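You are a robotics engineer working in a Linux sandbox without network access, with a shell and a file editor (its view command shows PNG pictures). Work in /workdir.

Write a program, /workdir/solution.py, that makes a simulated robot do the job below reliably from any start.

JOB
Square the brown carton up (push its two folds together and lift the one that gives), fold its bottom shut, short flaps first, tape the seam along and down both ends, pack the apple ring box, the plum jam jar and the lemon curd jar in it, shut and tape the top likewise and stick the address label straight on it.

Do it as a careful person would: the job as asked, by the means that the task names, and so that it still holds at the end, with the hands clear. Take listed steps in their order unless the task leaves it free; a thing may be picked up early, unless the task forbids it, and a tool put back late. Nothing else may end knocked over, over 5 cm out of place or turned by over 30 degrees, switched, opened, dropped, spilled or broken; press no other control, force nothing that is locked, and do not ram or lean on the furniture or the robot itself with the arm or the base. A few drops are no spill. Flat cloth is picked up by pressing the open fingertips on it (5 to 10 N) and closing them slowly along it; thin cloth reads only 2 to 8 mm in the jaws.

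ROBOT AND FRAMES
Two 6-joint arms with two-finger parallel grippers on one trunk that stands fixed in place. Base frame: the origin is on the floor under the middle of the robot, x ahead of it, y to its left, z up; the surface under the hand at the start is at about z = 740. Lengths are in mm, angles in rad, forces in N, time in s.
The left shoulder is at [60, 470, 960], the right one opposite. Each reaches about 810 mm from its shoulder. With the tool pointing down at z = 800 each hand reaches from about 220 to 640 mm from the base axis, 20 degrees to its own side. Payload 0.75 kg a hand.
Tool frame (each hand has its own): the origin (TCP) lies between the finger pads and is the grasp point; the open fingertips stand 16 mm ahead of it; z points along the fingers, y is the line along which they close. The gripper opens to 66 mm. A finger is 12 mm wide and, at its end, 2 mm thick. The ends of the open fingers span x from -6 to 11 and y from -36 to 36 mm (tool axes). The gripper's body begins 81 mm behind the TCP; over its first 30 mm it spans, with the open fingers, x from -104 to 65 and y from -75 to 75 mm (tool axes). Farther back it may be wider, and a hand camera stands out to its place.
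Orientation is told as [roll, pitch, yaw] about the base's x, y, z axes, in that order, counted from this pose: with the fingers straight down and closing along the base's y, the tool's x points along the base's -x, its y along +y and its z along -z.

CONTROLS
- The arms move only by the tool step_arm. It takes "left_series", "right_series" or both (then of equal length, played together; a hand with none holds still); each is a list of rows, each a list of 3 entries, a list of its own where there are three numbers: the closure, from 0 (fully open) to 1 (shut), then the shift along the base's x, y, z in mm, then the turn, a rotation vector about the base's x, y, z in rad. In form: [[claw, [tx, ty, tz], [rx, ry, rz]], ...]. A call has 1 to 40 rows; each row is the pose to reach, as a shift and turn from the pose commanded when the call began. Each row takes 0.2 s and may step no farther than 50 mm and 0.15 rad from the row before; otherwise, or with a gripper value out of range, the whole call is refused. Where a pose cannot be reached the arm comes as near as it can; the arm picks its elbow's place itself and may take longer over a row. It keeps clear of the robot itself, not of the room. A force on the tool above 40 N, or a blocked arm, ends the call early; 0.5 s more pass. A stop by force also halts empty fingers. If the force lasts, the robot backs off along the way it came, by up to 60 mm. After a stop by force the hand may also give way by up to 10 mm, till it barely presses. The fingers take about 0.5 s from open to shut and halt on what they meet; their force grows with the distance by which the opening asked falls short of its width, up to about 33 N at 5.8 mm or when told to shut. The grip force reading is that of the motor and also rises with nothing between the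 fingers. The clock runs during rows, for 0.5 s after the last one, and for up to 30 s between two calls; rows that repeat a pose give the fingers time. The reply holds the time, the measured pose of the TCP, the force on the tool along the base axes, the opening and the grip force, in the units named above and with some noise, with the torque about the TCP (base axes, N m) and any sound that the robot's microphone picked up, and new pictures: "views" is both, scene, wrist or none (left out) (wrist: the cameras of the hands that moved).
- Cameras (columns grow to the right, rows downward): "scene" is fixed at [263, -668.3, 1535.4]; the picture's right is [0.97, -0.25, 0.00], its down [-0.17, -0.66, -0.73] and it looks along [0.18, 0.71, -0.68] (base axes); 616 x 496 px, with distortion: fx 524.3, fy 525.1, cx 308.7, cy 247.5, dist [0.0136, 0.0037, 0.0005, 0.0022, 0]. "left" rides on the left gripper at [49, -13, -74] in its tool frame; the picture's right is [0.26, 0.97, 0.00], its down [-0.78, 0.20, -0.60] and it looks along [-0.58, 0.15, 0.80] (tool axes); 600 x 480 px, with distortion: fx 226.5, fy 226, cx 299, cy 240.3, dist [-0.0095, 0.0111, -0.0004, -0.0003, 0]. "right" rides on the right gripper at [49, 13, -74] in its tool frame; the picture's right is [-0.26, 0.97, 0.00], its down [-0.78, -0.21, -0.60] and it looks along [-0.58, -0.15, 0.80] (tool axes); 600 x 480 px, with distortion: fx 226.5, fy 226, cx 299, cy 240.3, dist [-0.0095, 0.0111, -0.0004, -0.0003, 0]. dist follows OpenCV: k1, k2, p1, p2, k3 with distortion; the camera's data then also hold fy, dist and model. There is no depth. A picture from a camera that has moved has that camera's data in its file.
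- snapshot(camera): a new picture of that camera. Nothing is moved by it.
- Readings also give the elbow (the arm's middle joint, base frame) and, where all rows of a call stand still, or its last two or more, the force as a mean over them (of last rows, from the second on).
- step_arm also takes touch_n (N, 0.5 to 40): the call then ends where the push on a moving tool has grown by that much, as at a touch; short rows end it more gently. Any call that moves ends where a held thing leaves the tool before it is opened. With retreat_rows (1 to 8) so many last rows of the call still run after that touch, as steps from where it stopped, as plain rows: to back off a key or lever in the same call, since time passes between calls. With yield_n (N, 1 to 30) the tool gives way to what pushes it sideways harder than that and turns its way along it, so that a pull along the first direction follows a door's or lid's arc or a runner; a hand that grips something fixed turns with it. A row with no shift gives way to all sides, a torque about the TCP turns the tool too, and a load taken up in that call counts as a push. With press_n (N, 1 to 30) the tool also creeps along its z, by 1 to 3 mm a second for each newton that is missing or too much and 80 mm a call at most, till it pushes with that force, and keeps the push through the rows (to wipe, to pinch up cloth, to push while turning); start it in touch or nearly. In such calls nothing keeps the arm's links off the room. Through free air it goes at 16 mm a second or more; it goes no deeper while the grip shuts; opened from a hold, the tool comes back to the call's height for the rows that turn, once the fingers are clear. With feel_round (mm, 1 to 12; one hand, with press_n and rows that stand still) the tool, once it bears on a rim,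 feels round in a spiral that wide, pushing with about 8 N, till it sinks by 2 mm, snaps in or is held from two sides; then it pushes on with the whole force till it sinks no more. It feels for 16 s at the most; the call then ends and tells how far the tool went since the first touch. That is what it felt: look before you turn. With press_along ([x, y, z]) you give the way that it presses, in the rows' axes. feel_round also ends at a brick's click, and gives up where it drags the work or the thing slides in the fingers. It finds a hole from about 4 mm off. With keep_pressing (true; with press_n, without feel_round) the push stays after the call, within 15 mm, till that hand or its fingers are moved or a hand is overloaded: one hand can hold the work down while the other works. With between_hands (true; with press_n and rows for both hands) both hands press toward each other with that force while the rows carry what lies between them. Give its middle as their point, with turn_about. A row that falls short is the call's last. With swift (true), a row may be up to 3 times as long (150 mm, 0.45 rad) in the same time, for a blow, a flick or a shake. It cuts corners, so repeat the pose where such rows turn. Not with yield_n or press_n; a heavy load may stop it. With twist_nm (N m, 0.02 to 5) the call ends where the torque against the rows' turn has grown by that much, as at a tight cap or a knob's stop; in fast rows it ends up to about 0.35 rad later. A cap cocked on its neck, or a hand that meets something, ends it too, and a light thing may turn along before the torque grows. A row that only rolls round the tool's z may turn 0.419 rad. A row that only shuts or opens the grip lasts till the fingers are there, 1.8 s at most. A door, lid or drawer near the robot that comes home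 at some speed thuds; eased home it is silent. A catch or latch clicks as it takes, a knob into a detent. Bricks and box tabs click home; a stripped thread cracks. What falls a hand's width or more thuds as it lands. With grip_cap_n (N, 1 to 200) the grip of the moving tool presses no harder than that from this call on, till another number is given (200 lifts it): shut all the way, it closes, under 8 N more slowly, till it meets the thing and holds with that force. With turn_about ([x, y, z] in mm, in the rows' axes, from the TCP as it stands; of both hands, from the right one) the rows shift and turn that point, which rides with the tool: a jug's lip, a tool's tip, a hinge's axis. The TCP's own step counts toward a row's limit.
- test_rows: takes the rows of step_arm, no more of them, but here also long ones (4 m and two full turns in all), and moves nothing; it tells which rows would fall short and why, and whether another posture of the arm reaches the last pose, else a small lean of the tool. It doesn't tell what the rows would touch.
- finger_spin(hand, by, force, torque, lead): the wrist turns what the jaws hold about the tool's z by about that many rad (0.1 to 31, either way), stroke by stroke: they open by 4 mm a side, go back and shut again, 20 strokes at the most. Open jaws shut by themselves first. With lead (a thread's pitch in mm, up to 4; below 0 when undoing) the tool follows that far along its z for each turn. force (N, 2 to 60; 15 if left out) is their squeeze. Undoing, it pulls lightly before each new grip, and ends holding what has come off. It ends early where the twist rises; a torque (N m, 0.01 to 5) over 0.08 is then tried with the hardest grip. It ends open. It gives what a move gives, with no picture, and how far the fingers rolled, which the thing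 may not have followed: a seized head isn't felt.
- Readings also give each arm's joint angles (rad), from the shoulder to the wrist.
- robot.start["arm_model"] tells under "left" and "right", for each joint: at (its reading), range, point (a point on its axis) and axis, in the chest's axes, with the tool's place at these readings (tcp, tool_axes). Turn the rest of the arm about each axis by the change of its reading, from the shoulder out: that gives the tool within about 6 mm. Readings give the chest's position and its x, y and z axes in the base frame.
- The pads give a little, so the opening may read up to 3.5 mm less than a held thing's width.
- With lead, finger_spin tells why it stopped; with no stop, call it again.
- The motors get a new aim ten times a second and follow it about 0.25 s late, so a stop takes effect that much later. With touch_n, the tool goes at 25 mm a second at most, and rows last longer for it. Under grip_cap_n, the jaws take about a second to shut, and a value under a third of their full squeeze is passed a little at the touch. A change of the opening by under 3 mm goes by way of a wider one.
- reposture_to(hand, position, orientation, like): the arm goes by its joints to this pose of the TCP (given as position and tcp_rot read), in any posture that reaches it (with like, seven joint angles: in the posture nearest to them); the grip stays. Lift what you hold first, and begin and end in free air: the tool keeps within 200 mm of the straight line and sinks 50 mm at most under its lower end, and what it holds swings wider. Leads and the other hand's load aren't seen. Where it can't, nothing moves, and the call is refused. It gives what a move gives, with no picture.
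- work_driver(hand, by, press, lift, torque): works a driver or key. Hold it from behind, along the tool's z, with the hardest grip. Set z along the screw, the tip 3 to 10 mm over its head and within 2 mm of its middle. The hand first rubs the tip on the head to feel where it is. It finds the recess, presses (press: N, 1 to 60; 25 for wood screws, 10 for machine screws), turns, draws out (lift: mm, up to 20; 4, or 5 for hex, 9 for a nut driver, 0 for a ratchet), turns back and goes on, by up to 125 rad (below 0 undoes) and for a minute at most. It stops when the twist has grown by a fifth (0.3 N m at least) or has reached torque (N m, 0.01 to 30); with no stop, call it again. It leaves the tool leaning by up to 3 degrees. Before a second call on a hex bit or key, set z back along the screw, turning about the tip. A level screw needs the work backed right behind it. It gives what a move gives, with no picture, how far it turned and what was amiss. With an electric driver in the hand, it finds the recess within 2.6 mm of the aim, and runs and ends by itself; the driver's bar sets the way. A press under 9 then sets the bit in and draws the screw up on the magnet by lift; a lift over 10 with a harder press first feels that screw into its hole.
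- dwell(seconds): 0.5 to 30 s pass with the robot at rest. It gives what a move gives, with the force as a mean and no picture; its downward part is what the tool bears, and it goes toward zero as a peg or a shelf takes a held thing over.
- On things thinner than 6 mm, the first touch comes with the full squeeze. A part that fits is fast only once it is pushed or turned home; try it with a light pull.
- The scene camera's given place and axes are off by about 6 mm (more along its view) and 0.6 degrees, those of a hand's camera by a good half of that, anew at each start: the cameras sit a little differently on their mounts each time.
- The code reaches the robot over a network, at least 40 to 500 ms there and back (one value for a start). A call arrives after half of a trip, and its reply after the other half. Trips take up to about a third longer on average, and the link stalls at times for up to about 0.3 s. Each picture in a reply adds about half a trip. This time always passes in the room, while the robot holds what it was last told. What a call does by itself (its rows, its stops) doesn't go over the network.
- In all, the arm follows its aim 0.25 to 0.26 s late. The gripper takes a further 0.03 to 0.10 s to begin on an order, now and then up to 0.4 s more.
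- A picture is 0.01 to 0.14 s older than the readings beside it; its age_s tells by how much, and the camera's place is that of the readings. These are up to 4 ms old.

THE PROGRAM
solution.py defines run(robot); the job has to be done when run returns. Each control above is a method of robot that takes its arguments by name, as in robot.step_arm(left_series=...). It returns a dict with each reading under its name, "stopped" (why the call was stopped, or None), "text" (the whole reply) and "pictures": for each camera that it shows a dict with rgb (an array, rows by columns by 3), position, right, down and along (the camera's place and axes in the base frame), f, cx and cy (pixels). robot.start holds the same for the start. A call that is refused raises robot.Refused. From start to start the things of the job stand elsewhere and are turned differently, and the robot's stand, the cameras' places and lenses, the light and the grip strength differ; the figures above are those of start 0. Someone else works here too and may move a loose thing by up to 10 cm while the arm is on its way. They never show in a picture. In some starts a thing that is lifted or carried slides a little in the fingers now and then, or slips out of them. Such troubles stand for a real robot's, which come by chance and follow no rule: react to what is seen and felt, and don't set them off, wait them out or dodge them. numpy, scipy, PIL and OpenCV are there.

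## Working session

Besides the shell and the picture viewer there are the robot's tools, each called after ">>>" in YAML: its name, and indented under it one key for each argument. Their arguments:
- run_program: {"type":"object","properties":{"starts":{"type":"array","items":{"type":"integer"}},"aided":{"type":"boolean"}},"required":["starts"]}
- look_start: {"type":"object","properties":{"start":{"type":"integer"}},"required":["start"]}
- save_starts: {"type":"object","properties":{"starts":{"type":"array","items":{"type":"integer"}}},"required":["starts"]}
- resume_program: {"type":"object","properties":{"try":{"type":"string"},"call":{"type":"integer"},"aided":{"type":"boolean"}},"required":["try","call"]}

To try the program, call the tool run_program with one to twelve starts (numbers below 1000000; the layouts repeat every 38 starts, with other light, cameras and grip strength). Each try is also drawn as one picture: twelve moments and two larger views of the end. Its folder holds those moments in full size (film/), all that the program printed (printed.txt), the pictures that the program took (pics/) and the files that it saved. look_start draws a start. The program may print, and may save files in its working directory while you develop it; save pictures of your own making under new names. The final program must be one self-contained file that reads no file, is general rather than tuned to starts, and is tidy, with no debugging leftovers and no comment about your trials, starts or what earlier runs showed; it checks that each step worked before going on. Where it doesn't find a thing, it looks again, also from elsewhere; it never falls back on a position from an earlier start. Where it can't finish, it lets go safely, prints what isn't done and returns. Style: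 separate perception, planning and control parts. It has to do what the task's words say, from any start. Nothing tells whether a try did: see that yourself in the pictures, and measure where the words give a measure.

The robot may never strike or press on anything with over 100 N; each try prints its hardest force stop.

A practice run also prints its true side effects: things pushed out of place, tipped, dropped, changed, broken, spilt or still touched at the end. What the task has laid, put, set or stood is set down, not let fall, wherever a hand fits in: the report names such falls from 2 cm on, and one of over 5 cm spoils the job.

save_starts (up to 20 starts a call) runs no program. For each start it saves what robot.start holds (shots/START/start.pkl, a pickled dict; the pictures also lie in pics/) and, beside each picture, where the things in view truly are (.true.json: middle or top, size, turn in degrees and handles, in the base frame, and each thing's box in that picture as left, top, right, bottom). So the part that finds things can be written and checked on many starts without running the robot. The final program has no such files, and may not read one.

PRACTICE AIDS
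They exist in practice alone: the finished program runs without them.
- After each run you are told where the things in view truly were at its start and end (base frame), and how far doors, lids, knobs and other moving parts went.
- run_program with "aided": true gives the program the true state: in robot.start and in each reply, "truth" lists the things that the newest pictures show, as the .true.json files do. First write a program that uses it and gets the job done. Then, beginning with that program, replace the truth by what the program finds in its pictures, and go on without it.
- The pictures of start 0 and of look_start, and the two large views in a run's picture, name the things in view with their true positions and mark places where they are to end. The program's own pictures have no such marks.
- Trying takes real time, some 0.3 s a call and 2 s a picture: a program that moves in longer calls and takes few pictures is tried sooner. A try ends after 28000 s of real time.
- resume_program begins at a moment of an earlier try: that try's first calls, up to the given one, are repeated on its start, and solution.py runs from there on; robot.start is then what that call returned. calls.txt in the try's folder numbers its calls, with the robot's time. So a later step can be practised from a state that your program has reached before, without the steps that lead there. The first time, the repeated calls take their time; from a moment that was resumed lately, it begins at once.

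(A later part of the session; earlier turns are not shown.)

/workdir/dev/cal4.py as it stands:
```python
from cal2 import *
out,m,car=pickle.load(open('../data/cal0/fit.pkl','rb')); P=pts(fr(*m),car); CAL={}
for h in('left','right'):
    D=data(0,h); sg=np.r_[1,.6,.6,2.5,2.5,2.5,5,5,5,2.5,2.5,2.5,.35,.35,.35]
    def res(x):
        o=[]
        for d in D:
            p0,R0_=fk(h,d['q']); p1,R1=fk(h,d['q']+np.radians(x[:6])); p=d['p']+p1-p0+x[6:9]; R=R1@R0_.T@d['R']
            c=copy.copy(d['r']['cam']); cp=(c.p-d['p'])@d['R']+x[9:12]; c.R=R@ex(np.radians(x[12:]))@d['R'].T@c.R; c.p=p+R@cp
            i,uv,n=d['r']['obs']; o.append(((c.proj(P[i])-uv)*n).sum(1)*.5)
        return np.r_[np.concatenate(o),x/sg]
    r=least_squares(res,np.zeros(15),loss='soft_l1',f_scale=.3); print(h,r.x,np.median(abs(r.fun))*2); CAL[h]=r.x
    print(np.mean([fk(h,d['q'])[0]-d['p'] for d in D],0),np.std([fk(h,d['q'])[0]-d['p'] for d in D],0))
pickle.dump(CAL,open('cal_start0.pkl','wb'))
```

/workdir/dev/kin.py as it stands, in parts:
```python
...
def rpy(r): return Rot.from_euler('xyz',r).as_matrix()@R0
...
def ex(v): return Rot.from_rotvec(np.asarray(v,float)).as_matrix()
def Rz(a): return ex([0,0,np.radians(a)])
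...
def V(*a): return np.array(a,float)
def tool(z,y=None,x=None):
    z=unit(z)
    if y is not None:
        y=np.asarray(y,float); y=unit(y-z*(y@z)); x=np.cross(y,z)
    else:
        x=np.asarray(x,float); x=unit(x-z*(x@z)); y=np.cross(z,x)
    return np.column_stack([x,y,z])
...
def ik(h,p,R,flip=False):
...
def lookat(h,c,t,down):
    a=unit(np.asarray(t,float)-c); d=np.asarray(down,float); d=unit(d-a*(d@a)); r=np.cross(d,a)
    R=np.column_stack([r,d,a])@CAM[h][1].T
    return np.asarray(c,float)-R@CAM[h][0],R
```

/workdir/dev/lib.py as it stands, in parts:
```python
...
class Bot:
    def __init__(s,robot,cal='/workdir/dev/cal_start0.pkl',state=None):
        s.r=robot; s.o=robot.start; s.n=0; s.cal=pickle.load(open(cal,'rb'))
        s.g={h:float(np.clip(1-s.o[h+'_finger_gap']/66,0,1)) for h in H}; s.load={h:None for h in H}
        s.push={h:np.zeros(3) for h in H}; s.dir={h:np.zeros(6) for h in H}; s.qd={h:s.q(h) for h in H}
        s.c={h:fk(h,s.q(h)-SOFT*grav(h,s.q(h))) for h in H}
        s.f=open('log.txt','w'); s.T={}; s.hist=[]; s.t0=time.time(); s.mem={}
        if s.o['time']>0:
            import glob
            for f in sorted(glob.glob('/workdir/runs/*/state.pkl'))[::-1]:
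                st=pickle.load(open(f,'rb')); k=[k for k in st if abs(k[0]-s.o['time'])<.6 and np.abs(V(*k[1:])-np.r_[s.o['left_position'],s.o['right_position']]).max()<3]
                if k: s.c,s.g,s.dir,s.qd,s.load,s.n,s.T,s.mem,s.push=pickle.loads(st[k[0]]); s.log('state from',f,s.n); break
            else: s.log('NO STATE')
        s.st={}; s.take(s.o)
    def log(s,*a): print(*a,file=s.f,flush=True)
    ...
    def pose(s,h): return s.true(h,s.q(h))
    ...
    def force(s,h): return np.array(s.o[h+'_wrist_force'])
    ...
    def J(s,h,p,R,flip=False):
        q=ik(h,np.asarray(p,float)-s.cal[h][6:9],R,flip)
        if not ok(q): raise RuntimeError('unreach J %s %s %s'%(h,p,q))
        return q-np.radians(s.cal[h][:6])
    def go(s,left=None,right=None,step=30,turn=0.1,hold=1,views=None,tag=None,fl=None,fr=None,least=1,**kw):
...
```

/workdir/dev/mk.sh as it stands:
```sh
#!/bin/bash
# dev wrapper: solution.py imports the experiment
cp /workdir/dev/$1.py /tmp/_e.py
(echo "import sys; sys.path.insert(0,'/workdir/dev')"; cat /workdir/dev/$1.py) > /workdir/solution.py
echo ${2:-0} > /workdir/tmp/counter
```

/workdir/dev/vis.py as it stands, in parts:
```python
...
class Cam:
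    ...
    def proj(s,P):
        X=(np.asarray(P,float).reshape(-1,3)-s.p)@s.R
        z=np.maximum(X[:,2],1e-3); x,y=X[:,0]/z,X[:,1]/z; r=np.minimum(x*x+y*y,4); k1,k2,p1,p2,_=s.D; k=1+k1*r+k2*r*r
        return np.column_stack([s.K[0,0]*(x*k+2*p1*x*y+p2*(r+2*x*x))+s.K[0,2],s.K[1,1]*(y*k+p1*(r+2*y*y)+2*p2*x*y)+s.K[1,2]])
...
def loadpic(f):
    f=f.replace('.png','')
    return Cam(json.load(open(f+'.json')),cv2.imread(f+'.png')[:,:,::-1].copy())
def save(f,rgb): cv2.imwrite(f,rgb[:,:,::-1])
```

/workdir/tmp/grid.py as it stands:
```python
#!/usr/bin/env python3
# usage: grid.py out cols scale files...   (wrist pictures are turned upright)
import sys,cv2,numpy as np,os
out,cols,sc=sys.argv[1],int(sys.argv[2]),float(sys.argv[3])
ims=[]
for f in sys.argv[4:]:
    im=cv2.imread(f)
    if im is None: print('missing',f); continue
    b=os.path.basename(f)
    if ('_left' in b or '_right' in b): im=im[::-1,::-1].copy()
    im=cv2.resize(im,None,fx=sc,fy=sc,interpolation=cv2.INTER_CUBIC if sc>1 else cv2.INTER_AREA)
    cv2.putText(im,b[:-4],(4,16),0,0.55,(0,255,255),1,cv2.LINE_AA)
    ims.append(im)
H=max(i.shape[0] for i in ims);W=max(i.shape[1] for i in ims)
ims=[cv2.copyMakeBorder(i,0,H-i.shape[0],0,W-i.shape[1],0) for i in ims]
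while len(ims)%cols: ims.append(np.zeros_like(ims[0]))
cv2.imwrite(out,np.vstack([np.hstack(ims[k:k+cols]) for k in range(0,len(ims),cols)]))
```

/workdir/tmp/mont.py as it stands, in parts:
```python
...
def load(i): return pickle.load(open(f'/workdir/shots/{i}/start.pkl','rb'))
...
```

```bash
cd /workdir; R=$(tmp/L); cat $R/log.txt
```

```text
== dz 0
hov L [466.  96. 742.] [-9.  8.  8.] R [ 469. -288.  749.] [ 4. -1.  0.] cz 751.1 th 2.0 [465.0, -14.0, 744.0] hinge 751.0
in L [468.  95. 742.] [-4. 11.  6.] R [ 467. -281.  749.] [-1. -9.  2.] cz 751.0 th 2.0 [465.0, -13.0, 744.0] hinge 751.0
p4 L [469.  97. 742.] [-3. 13.  6.] R [ 466. -278.  772.] [ -0. -12.  -3.] cz 774.0 th 3.3 [465.0, -12.0, 748.0] hinge 773.0
p8 L [470.  97. 742.] [-5. 14.  7.] R [ 465. -268.  800.] [  2. -13.  -1.] cz 801.7 th 20.3 [465.0, -11.0, 744.0] hinge 801.0
a35 L [464. 103. 746.] [ 4.  8. -5.] R [ 465. -250.  827.] [-1. -9. -0.] cz 829.2 th 32.0 [460.0, -7.0, 745.0] hinge 828.0
a50 L [463.  96. 775.] [ 8.  6. -3.] R [ 468. -239.  849.] [  0. -10.   4.] cz 851.0 th 49.7 [459.0, -13.0, 760.0] hinge 850.0
a60 L [464.  85. 812.] [-1. 11. -0.] R [ 469. -240.  849.] [  0. -11.   5.] cz 851.1 th 60.7 [459.0, -18.0, 779.0] hinge 851.0
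a75 L [464.  66. 851.] [1. 9. 1.] R [ 469. -227.  864.] [-1. -9.  5.] cz 865.3 th 79.8 [460.0, -28.0, 798.0] hinge 865.0
a90 L [462.  48. 875.] [2. 8. 2.] R [ 468. -204.  881.] [ 1. -6.  4.] cz 882.5 th 98.6 [458.0, -37.0, 810.0] hinge 882.0
a105 L [460.  31. 893.] [4. 4. 2.] R [ 465. -178.  894.] [-1. -7.  7.] cz 895.7 th 116.2 [457.0, -45.0, 819.0] hinge 895.0
a115 L [458.  22. 902.] [7. 1. 4.] R [ 463. -161.  900.] [-0. -7.  5.] cz 901.0 th 126.2 [455.0, -50.0, 824.0] hinge 900.0
a105 L [460.  34. 890.] [-4.  6.  1.] R [ 465. -181.  893.] [ 6. -1.  6.] cz 894.2 th 113.9 [456.0, -44.0, 817.0] hinge 894.0
a90 L [461.  51. 872.] [1. 2. 4.] R [ 467. -210.  877.] [ 1. -3.  6.] cz 878.4 th 95.1 [456.0, -36.0, 808.0] hinge 879.0
a80 L [463.  77. 830.] [ 6. -1.  1.] R [ 466. -205.  881.] [-3. -3.  2.] cz 882.2 th 83.4 [458.0, -23.0, 787.0] hinge 882.0
a70 L [463.  89. 797.] [0. 1. 2.] R [ 466. -205.  881.] [-2. -2.  0.] cz 882.5 th 73.8 [458.0, -17.0, 771.0] hinge 882.0
a60 L [463.  95. 760.] [1. 1. 2.] R [ 467. -205.  882.] [ 0. -2.  0.] cz 882.7 th 63.5 [458.0, -14.0, 752.0] hinge 883.0
a50 L [463.  96. 743.] [-3.  3.  7.] R [ 468. -219.  872.] [3. 0. 2.] cz 872.9 th 52.9 [458.0, -13.0, 744.0] hinge 873.0
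     C [458, -13, 744] -89 0 lW=52 rW~53
     C [458, -13, 744] -89 0 lW=52 rW~53
```

```bash
cd /workdir; cp dev/e5.py dev/sq_ok.py
cat > dev/e6.py <<'E'
from lib import *
def run(robot):
    b=Bot(robot)
    h='right'
    for c,t,d in (((470,-470,1000),(490,-470,770),(1,0,0)),((590,-440,900),(600,-440,770),(1,0,0)),((540,-330,850),(600,-440,770),(0,0,1)),((420,-500,900),(430,-510,770),(1,0,0))):
        p,R=lookat(h,V(*c),t,d)
        try: b.go(right=[b.J(h,p,R)],views='wrist',hold=2,tag='v')
        except RuntimeError as e: b.log(e)
    b.log(b.T['blue tape gun'])
    b.log([k for k in b.T])
E
dev/mk.sh e6
```

```text
(no output)
```

>>> run_program:
  starts: [0]
  aided: true

```text
start 0: the program ran to its end; ended at 15 s after 3 calls; force stops 0; side effects: none; picture: runs/022_start0/film.png
truly, at the start (base frame, mm): brown carton middle [465.0, -14.0, 744.0], turned -89.0 degrees; apple ring box middle [408.0, 199.0, 771.0], turned 111.0 degrees; brown carton inside top [422.0, -15.0, 825.0], turned -89.0 degrees; plum jam jar middle [296.0, 109.0, 775.0], turned 28.0 degrees; lemon curd jar middle [309.0, 197.0, 775.0], turned 20.0 degrees; address label middle [569.0, 248.0, 815.0], turned -124.0 degrees; brown carton left bottom flap middle [379.0, 9.0, 750.0], turned to 0.0 degrees (shut 90.0, open 0.0); brown carton front bottom flap middle [376.0, -16.0, 744.0], turned to 0.0 degrees (shut 90.0, open 0.0); brown carton back bottom flap middle [379.0, -176.0, 753.0], turned to 0.0 degrees (shut 90.0, open 0.0); brown carton left wall middle [464.0, 11.0, 750.0], turned to 2.0 degrees (shut 90.0, open 0.0); brown carton right bottom flap middle [383.0, -201.0, 747.0], turned to -0.0 degrees (shut 90.0, open 0.0); brown carton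 back wall middle [467.0, -174.0, 753.0], turned to 178.0 degrees (shut 90.0, open 0.0); brown carton right wall middle [468.0, -199.0, 747.0], turned to 2.0 degrees (shut 90.0, open 0.0); brown carton left top flap middle [549.0, 13.0, 750.0], turned to 0.0 degrees (shut 90.0, open 0.0); brown carton front top flap middle [553.0, -12.0, 744.0], turned to 0.0 degrees (shut 90.0, open 0.0); brown carton back top flap middle [556.0, -172.0, 753.0], turned to 0.0 degrees (shut 90.0, open 0.0)
truly, at the end (base frame, mm): brown carton middle [465.0, -14.0, 744.0], turned -89.0 degrees; apple ring box middle [408.0, 199.0, 771.0], turned 111.0 degrees; brown carton inside top [422.0, -15.0, 825.0], turned -89.0 degrees; plum jam jar middle [296.0, 109.0, 775.0], turned 28.0 degrees; lemon curd jar middle [309.0, 197.0, 775.0], turned 20.0 degrees; address label middle [569.0, 248.0, 815.0], turned -124.0 degrees; blue tape gun middle [374.0, -585.0, 769.0], turned 28.0 degrees; yellow t-shirt middle [471.0, -773.0, 770.0]; brown carton right wall middle [468.0, -199.0, 747.0], turned to 2.0 degrees (shut 90.0, open 0.0); brown carton right top flap middle [553.0, -198.0, 747.0], turned to -0.0 degrees (shut 90.0, open 0.0); brown carton back bottom flap middle [379.0, -176.0, 753.0], turned to 0.0 degrees (shut 90.0, open 0.0); brown carton back wall middle [467.0, -174.0, 753.0], turned to 178.0 degrees (shut 90.0, open 0.0); brown carton back top flap middle [556.0, -172.0, 753.0], turned to 0.0 degrees (shut 90.0, open 0.0); brown carton left bottom flap middle [379.0, 9.0, 750.0], turned to 0.0 degrees (shut 90.0, open 0.0); brown carton front bottom flap middle [376.0, -16.0, 744.0], turned to 0.0 degrees (shut 90.0, open 0.0); brown carton left wall middle [464.0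, 11.0, 750.0], turned to 2.0 degrees (shut 90.0, open 0.0)
truly, parts that move: brown carton left bottom flap turns from 90 (shut) to 0 (open) degrees: 0 at the start, 0 to 0 on the way, 0 at the end; brown carton front bottom flap turns from 90 (shut) to 0 (open) degrees: 0 at the start, 0 to 0 on the way, 0 at the end; brown carton back bottom flap turns from 90 (shut) to 0 (open) degrees: 0 at the start, 0 to 0 on the way, 0 at the end; brown carton left wall turns from 90 (shut) to 0 (open) degrees: 2 at the start, 2 to 2 on the way, 2 at the end; brown carton right bottom flap turns from 90 (shut) to 0 (open) degrees: -0 at the start, -0 to -0 on the way, -0 at the end; brown carton back wall turns from 90 (shut) to 0 (open) degrees: 178 at the start, 178 to 178 on the way, 178 at the end; brown carton right wall turns from 90 (shut) to 0 (open) degrees: 2 at the start, 2 to 2 on the way, 2 at the end; brown carton left top flap turns from 90 (shut) to 0 (open) degrees: 0 at the start, 0 to 0 on the way, 0 at the end
```

```bash
cd /workdir; R=$(tmp/L); cat $R/log.txt; mkdir -p data/gun; cp $R/pics/*right* data/gun/; python3 tmp/grid.py tmp/a.png 2 1.2 $(ls $R/pics/*_right.png | tail -n +2)
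```

```text
#1 v r [ 473.9 -469.9  909. ] e [-0.3  0.2 -1.4] [0 0 0] F [-1  0  1] gap 66.0
unreach J right [ 593.3 -440.1  810.4] None
#2 v r [ 581.5 -395.8  808.3] e [ 6.3 -1.1  9.6] [-1 -1  1] F [ 2  1 16] gap 66.0
#3 v r [ 424.5 -506.6  812.3] e [1.3 0.4 1.7] [0 0 0] F [ 4 -1  0] gap 66.0
{'name': 'blue tape gun', 'centre': [374.0, -585.0, 769.0], 'size': [307.0, 125.0, 58.0], 'yaw': 28.0, 'tilt': 0, 'foot_top_z': [740.0, 798.0], 'handles': [[299.0, -644.0, 769.0]]}
['brown carton', 'apple ring box', 'inside', 'plum jam jar', 'lemon curd jar', 'address label', 'left bottom flap', 'front bottom flap', 'back bottom flap', 'left wall', 'right bottom flap', 'back wall', 'right wall', 'left top flap', 'front top flap', 'back top flap', 'blue tape gun', 'right top flap', 'yellow t-shirt', 'leaflet']
```

View /workdir/tmp/a.png

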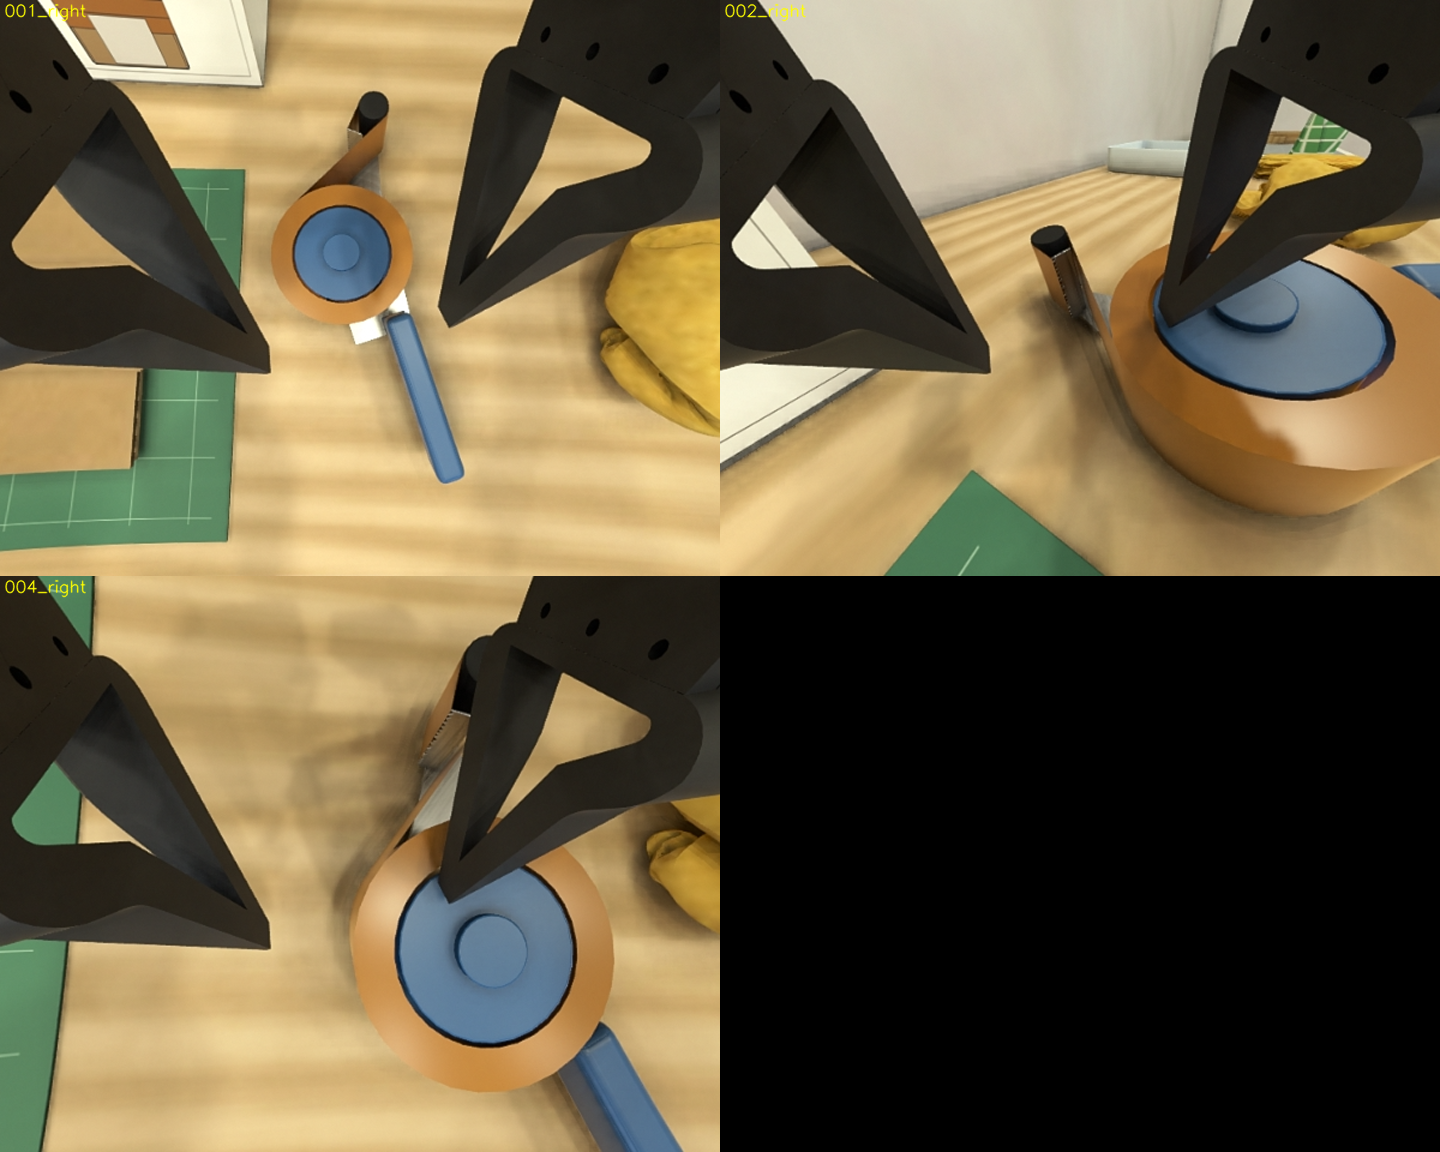

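```bash
cd /workdir; cat > tmp/g.py <<'E'
import sys; sys.path.insert(0,'/workdir/dev')
from vis import *
import pickle
cal=pickle.load(open('dev/cal_start0.pkl','rb')); print({k:np.round(v,2) for k,v in cal.items()})
hist=pickle.load(open('runs/022_start0/hist.pkl','rb'))
def cam(n,f):
    c=loadpic(f); H=[h for h in hist if h['n']==n][0]
    pr=np.array(H['right_position']); Rr=rpy(H['right_tcp_rot']); p,R=H['true']['right']
    c.p=p+R@(Rr.T@(c.p-pr)+cal['right'][9:12]); c.R=R@ex(np.radians(cal['right'][12:15]))@Rr.T@c.R
    return c
c=cam(1,'data/gun/001_right')
o=V(487,-477,0); a=np.radians(19); e1=V(np.cos(a),np.sin(a),0); e2=V(-np.sin(a),np.cos(a),0)
ims=[]
for z in (794,742):
    s=np.arange(-170,170,.25); t=np.arange(70,-70,-.25); S,T=np.meshgrid(s,t)
    uv=c.proj(o+S[...,None]*e1+T[...,None]*e2+V(0,0,z)).reshape(*S.shape,2).astype(np.float32)
    im=cv2.remap(c.rgb,uv[...,0],uv[...,1],cv2.INTER_CUBIC); im=(255*(im/255.)**.7).astype('uint8')
    for k in range(-160,170,20): cv2.line(im,((k+170)*4,0),((k+170)*4,12),(255,0,0)); cv2.putText(im,str(k),((k+170)*4-10,26),0,.4,(255,0,0))
    for k in range(-60,70,20): cv2.line(im,(0,(70-k)*4),(12,(70-k)*4),(255,0,0)); cv2.putText(im,str(k),(14,(70-k)*4+4),0,.4,(255,0,0))
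    ims.append(im)
save('tmp/a.png',np.vstack(ims))
im=cv2.imread('data/gun/002_right.png')[::-1,::-1][170:300,240:350]; im2=cv2.imread('data/gun/004_right.png')[::-1,::-1][50:230,315:425]
g=lambda a,k:cv2.resize((255*(a/255.)**.6).astype('uint8'),(110*k,780),interpolation=cv2.INTER_CUBIC)
cv2.imwrite('tmp/b.png',np.hstack([g(im,6),g(im2,4)]))
E
python3 tmp/g.py; grep -n "mount\|12:15\|9:12" dev/cal4.py | head -5
```

```text
{'left': array([ 0.45, -0.2 ,  0.13, -0.47, -2.35,  2.71, -5.72,  2.91, -0.85,
       -2.34, -0.67,  2.84, -0.15,  0.4 ,  0.01]), 'right': array([-0.92,  0.13, -0.21,  2.04,  0.23, -3.3 , -3.42,  0.16,  1.14,
       -1.68, -1.63, -1.64, -0.23,  0.07, -0.01])}
9:            c=copy.copy(d['r']['cam']); cp=(c.p-d['p'])@d['R']+x[9:12]; c.R=R@ex(np.radians(x[12:]))@d['R'].T@c.R; c.p=p+R@cp
```

View /workdir/tmp/a.png

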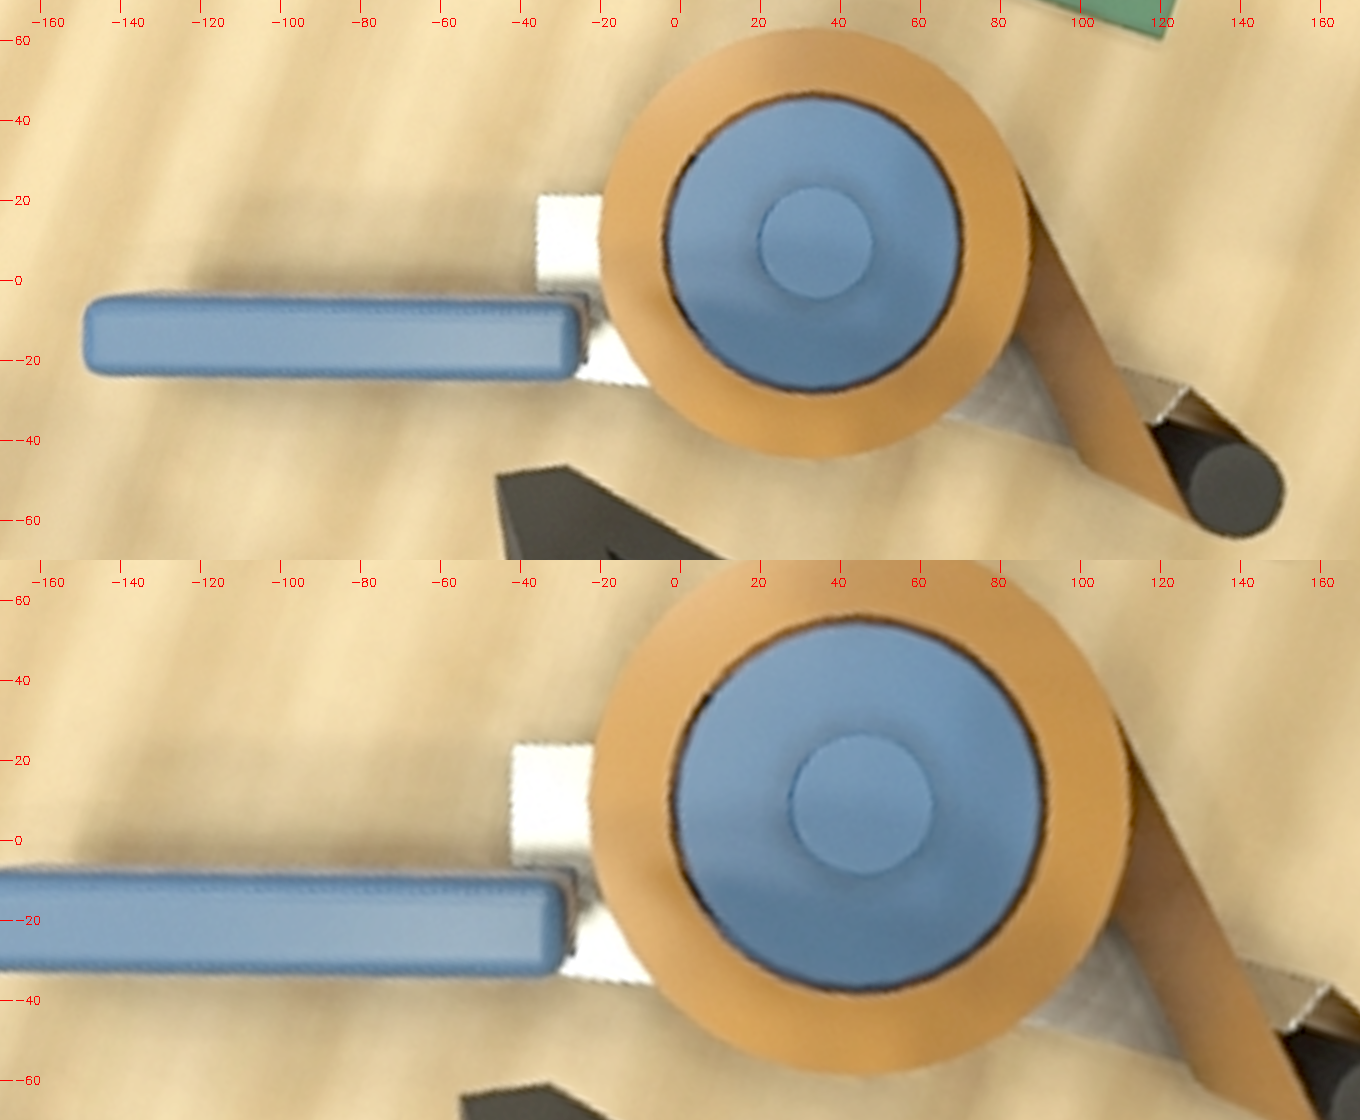

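View /workdir/tmp/b.png

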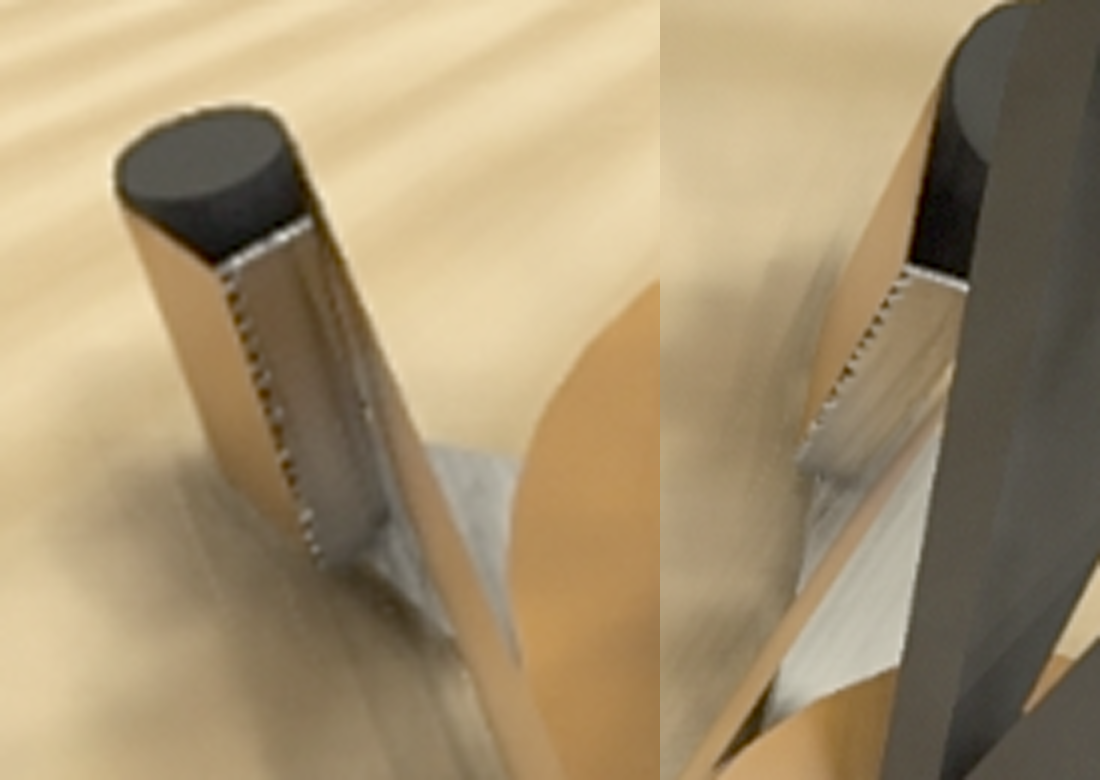

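```bash
cd /workdir
cat > dev/gun.py <<'E'
from lib import *
ROLLER=V(139,-52,0)
def gunframe(b):
    t=b.T['blue tape gun']; return np.array(t['centre']),Rz(t['yaw'])
def graspT(s=-52,tau=30,w=-2):
    a=np.radians(tau); return V(s,-16,w),tool(V(np.sin(a),0,-np.cos(a)),y=Y)
def gunR(d,al):
    w=np.cross(Z,d); n=-Z; s=ex(-w*np.radians(al))@n
    return np.column_stack([s,np.cross(w,s),w])
def gtool(c,G,g): return (c+G@(g[0]-ROLLER),G@g[1])
def roller(b,g,h='right'):
    p,R=b.pose(h); G=R@g[1].T; return p+G@(ROLLER-g[0]),G
E
cat > dev/e6.py <<'E'
from gun import *
def run(robot):
    b=Bot(robot); h='right'
    c=V(487,-477,769); G=Rz(19); g=graspT()
    p,R=c+G@g[0],G@g[1]
    def st(t):
        r,G=roller(b,g); T=b.T.get('blue tape gun',{}); b.log('#%d'%b.n,t,'rol',r.round(),'ctr',(r-G@ROLLER).round(),'true',T.get('centre'),T.get('yaw'),T.get('tilt'),'F',b.force(h).round(),b.o['right_moment'],'gap',b.o['right_finger_gap'],b.T['brown carton']['centre'])
    b.go(left=(V(300,300,1100),),right=[b.J(h,p+Z*120,R)],views='wrist')
    b.go(right=[(p+Z*40,R,.2)],hold=2); b.go(right=(p,R),step=8,views='wrist'); st('at')
    b.go(right=(p,R,1),hold=4); st('grip')
    b.load[h]=(.3,g[1].T@(V(30,-5,0)-g[0]))
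    b.go(right=(p+Z*60,R),step=8,views='wrist'); st('lift')
    b.go(right=(p+Z*200,R),step=20)
    d=Y; c0=V(465,-250,755+12)
    b.go(right=[b.J(h,*gtool(c0+Z*80,gunR(d,-10),g))],views='both'); st('up')
    b.go(right=gtool(c0+Z*15,gunR(d,-10),g),step=10,views='scene'); st('near')
    b.go(right=gtool(c0-Z*6,gunR(d,-10),g),step=4,hold=3); st('press')
    for k in (30,60,100): b.go(right=gtool(c0-Z*6+d*k,gunR(d,-10),g),step=6,views='scene' if k!=30 else None); st('drag')
    b.go(right=gtool(c0+Z*40+d*120,gunR(d,-10),g),step=6,views='scene'); st('raise')
    b.go(right=gtool(c0+Z*40+d*120,gunR(d,35),g),step=6,turn=.06,views='scene'); st('tilt')
    b.go(right=gtool(c0+Z*100+d*130,gunR(d,35),g),step=10,views='scene'); st('away')
    b.log(b.o['text'][-600:]); b.log([k for k in b.T])
E
dev/mk.sh e6; cd dev; python3 - <<'E'
from gun import *
g=graspT()
for al in(-10,35):
  for y in(-250,-130): print(np.degrees(ik('right',*gtool(V(465,y,800),gunR(Y,al),g))))
E
```

```text
[ 45.2   3.7 119.1 -80.2  43.3 -83.6]
[ 56.6  19.2  96.7 -70.9  54.7 -89.2]
[  5.8  -0.3 144.3 157.5  31.2  53.2]
[  31.6    5.4  136.2 -154.7   29.3   22.1]
```

>>> run_program:
  starts: [0]
  aided: true

```text
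start 0: the program ran to its end; ended at 48 s after 15 calls; force stops 0; side effects: pc gun is still touched; picture: runs/023_start0/film.png
truly, at the start (base frame, mm): brown carton middle [465.0, -14.0, 744.0], turned -89.0 degrees; apple ring box middle [408.0, 199.0, 771.0], turned 111.0 degrees; brown carton inside top [422.0, -15.0, 825.0], turned -89.0 degrees; plum jam jar middle [296.0, 109.0, 775.0], turned 28.0 degrees; lemon curd jar middle [309.0, 197.0, 775.0], turned 20.0 degrees; address label middle [569.0, 248.0, 815.0], turned -124.0 degrees; brown carton left bottom flap middle [379.0, 9.0, 750.0], turned to 0.0 degrees (shut 90.0, open 0.0); brown carton front bottom flap middle [376.0, -16.0, 744.0], turned to 0.0 degrees (shut 90.0, open 0.0); brown carton back bottom flap middle [379.0, -176.0, 753.0], turned to 0.0 degrees (shut 90.0, open 0.0); brown carton left wall middle [464.0, 11.0, 750.0], turned to 2.0 degrees (shut 90.0, open 0.0); brown carton right bottom flap middle [383.0, -201.0, 747.0], turned to -0.0 degrees (shut 90.0, open 0.0); brown carton back wall middle [467.0, -174.0, 753.0], turned to 178.0 degrees (shut 90.0, open 0.0); brown carton right wall middle [468.0, -199.0, 747.0], turned to 2.0 degrees (shut 90.0, open 0.0); brown carton left top flap middle [549.0, 13.0, 750.0], turned to 0.0 degrees (shut 90.0, open 0.0); brown carton front top flap middle [553.0, -12.0, 744.0], turned to 0.0 degrees (shut 90.0, open 0.0); brown carton back top flap middle [556.0, -172.0, 753.0], turned to 0.0 degrees (shut 90.0, open 0.0)
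truly, at the end (base frame, mm): brown carton middle [465.0, -14.0, 744.0], turned -89.0 degrees; apple ring box middle [408.0, 199.0, 771.0], turned 111.0 degrees; brown carton inside top [422.0, -15.0, 825.0], turned -89.0 degrees; plum jam jar middle [296.0, 109.0, 775.0], turned 28.0 degrees; lemon curd jar middle [309.0, 197.0, 775.0], turned 20.0 degrees; address label middle [569.0, 248.0, 815.0], turned -124.0 degrees; blue tape gun middle [465.0, -245.0, 942.0], turned 81.0 degrees; brown carton right wall middle [468.0, -199.0, 747.0], turned to 2.0 degrees (shut 90.0, open 0.0); brown carton back wall middle [467.0, -174.0, 753.0], turned to 178.0 degrees (shut 90.0, open 0.0); brown carton right bottom flap middle [383.0, -201.0, 747.0], turned to 0.0 degrees (shut 90.0, open 0.0); brown carton right top flap middle [553.0, -198.0, 747.0], turned to 0.0 degrees (shut 90.0, open 0.0); brown carton back bottom flap middle [379.0, -176.0, 753.0], turned to 0.0 degrees (shut 90.0, open 0.0); brown carton back top flap middle [556.0, -172.0, 753.0], turned to 0.0 degrees (shut 90.0, open 0.0); brown carton front bottom flap middle [376.0, -16.0, 744.0], turned to -0.0 degrees (shut 90.0, open 0.0); brown carton front top flap middle [553.0, -12.0, 744.0], turned to -0.0 degrees (shut 90.0, open 0.0); brown carton left wall middle [464.0, 11.0, 750.0], turned to 2.0 degrees (shut 90.0, open 0.0)
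truly, parts that move: brown carton left bottom flap turns from 90 (shut) to 0 (open) degrees: 0 at the start, 0 to 0 on the way, 0 at the end; brown carton front bottom flap turns from 90 (shut) to 0 (open) degrees: 0 at the start, 0 to 0 on the way, -0 at the end; brown carton back bottom flap turns from 90 (shut) to 0 (open) degrees: 0 at the start, 0 to 0 on the way, 0 at the end; brown carton left wall turns from 90 (shut) to 0 (open) degrees: 2 at the start, 2 to 2 on the way, 2 at the end; brown carton right bottom flap turns from 90 (shut) to 0 (open) degrees: -0 at the start, -0 to -0 on the way, 0 at the end; brown carton back wall turns from 90 (shut) to 0 (open) degrees: 178 at the start, 178 to 178 on the way, 178 at the end; brown carton right wall turns from 90 (shut) to 0 (open) degrees: 2 at the start, 2 to 2 on the way, 2 at the end; brown carton left top flap turns from 90 (shut) to 0 (open) degrees: 0 at the start, 0 to 0 on the way, 0 at the end
```

```bash
cd /workdir; R=$(tmp/L); cat $R/log.txt | cut -c1-260; python3 tmp/grid.py tmp/a.png 3 0.8 $(ls $R/pics/*_scene.png | tail -n +2)
```

```text
#3 at rol [ 634. -483.  763.] ctr [ 486. -478.  764.] true [487.0, -477.0, 769.0] 19.0 0 F [-3.  0.  2.] [-0.11, 0.01, 0.01] gap 53.0 [465.0, -14.0, 744.0]
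#4 grip rol [ 635. -483.  762.] ctr [ 486. -478.  764.] true [487.0, -477.0, 769.0] 18.0 0 F [-2.  0.  2.] [-0.04, -0.23, -0.1] gap 21.5 [465.0, -14.0, 744.0]
#5 lift rol [ 633. -481.  820.] ctr [ 485. -477.  822.] true [487.0, -475.0, 822.0] 19.0 6 F [ 1.  0. -8.] [-0.27, 0.21, -0.1] gap 21.5 [465.0, -14.0, 744.0]
#7 up rol [ 464. -249.  841.] ctr [ 464. -277.  986.] true [465.0, -278.0, 987.0] -59.0 95 F [-4. -4. -4.] [0.19, 0.0, 0.07] gap 21.5 [465.0, -14.0, 744.0]
#8 near rol [ 465. -248.  777.] ctr [ 464. -276.  923.] true [466.0, -278.0, 923.0] -57.0 96 F [ 0.  1. -2.] [0.12, -0.04, -0.1] gap 21.5 [465.0, -14.0, 744.0]
#9 press rol [ 470. -247.  765.] ctr [ 468. -275.  910.] true [468.0, -276.0, 911.0] -54.0 96 F [-0. -0.  7.] [0.15, 0.26, 0.02] gap 21.5 [465.0, -14.0, 747.0]
#10 drag rol [ 472. -223.  765.] ctr [ 469. -249.  911.] true [470.0, -251.0, 912.0] -57.0 96 F [-2. -4.  3.] [-0.01, 0.07, 0.1] gap 21.5 [465.0, -14.0, 747.0]
#11 drag rol [ 472. -194.  766.] ctr [ 469. -220.  912.] true [470.0, -221.0, 913.0] -57.0 96 F [-2. -4.  5.] [-0.06, 0.02, 0.1] gap 21.5 [465.0, -14.0, 747.0]
#12 drag rol [ 472. -155.  767.] ctr [ 470. -181.  914.] true [470.0, -182.0, 914.0] -58.0 96 F [-2. -4.  5.] [-0.08, 0.07, 0.13] gap 21.5 [465.0, -14.0, 747.0]
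#13 raise rol [ 464. -131.  798.] ctr [ 464. -158.  944.] true [464.0, -159.0, 945.0] -62.0 95 F [ 1.  0. -8.] [0.16, -0.05, 0.07] gap 21.5 [465.0, -14.0, 744.0]
#14 tilt rol [ 465. -131.  802.] ctr [ 465. -253.  886.] true [466.0, -254.0, 886.0] 81.0 95 F [ 3.  1. -4.] [-0.1, 0.13, 0.0] gap 21.5 [465.0, -14.0, 744.0]
#15 away rol [ 464. -121.  858.] ctr [ 464. -243.  942.] true [465.0, -245.0, 942.0] 81.0 95 F [ 0.  1. -8.] [-0.1, -0.13, -0.04] gap 21.5 [465.0, -14.0, 744.0]
 66.0
left_grasp_force: 0.1
left_joint angles: [0.609, -0.209, 0.0, 1.665, 0.005, 1.695, 0.609]
left_elbow: [55.3, 470.4, 1265.2]
right_position: [464.9, -251.5, 993.3]
right_tcp_rot: [-0.967, 0.769, 2.368]
right_wrist_force: [0.5, 0.9, -7.9]
right_moment: [-0.1, -0.13, -0.04]
right_finger_gap: 21.5
right_grasp_force: 32.7
right_joint angles: [0.588, -0.044, 0.0, 2.288, -2.4, 0.325, 0.087]
right_elbow: [100.7, -445.9, 1262.8]
right joints allow a turn about the tool's z of: [2.967, -3.142]
chest position: [-0.0, 0.1, 960.0]
chest axes: [[1.0, 0.0, -0.0001], [0.0, 1.0, 0.0], [0.0001, 0.0, 1.0]]
['brown carton', 'apple ring box', 'inside', 'plum jam jar', 'lemon curd jar', 'address label', 'left bottom flap', 'front bottom flap', 'back bottom flap', 'left wall', 'right bottom flap', 'back wall', 'right wall', 'left top flap', 'front top flap', 'back t
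```

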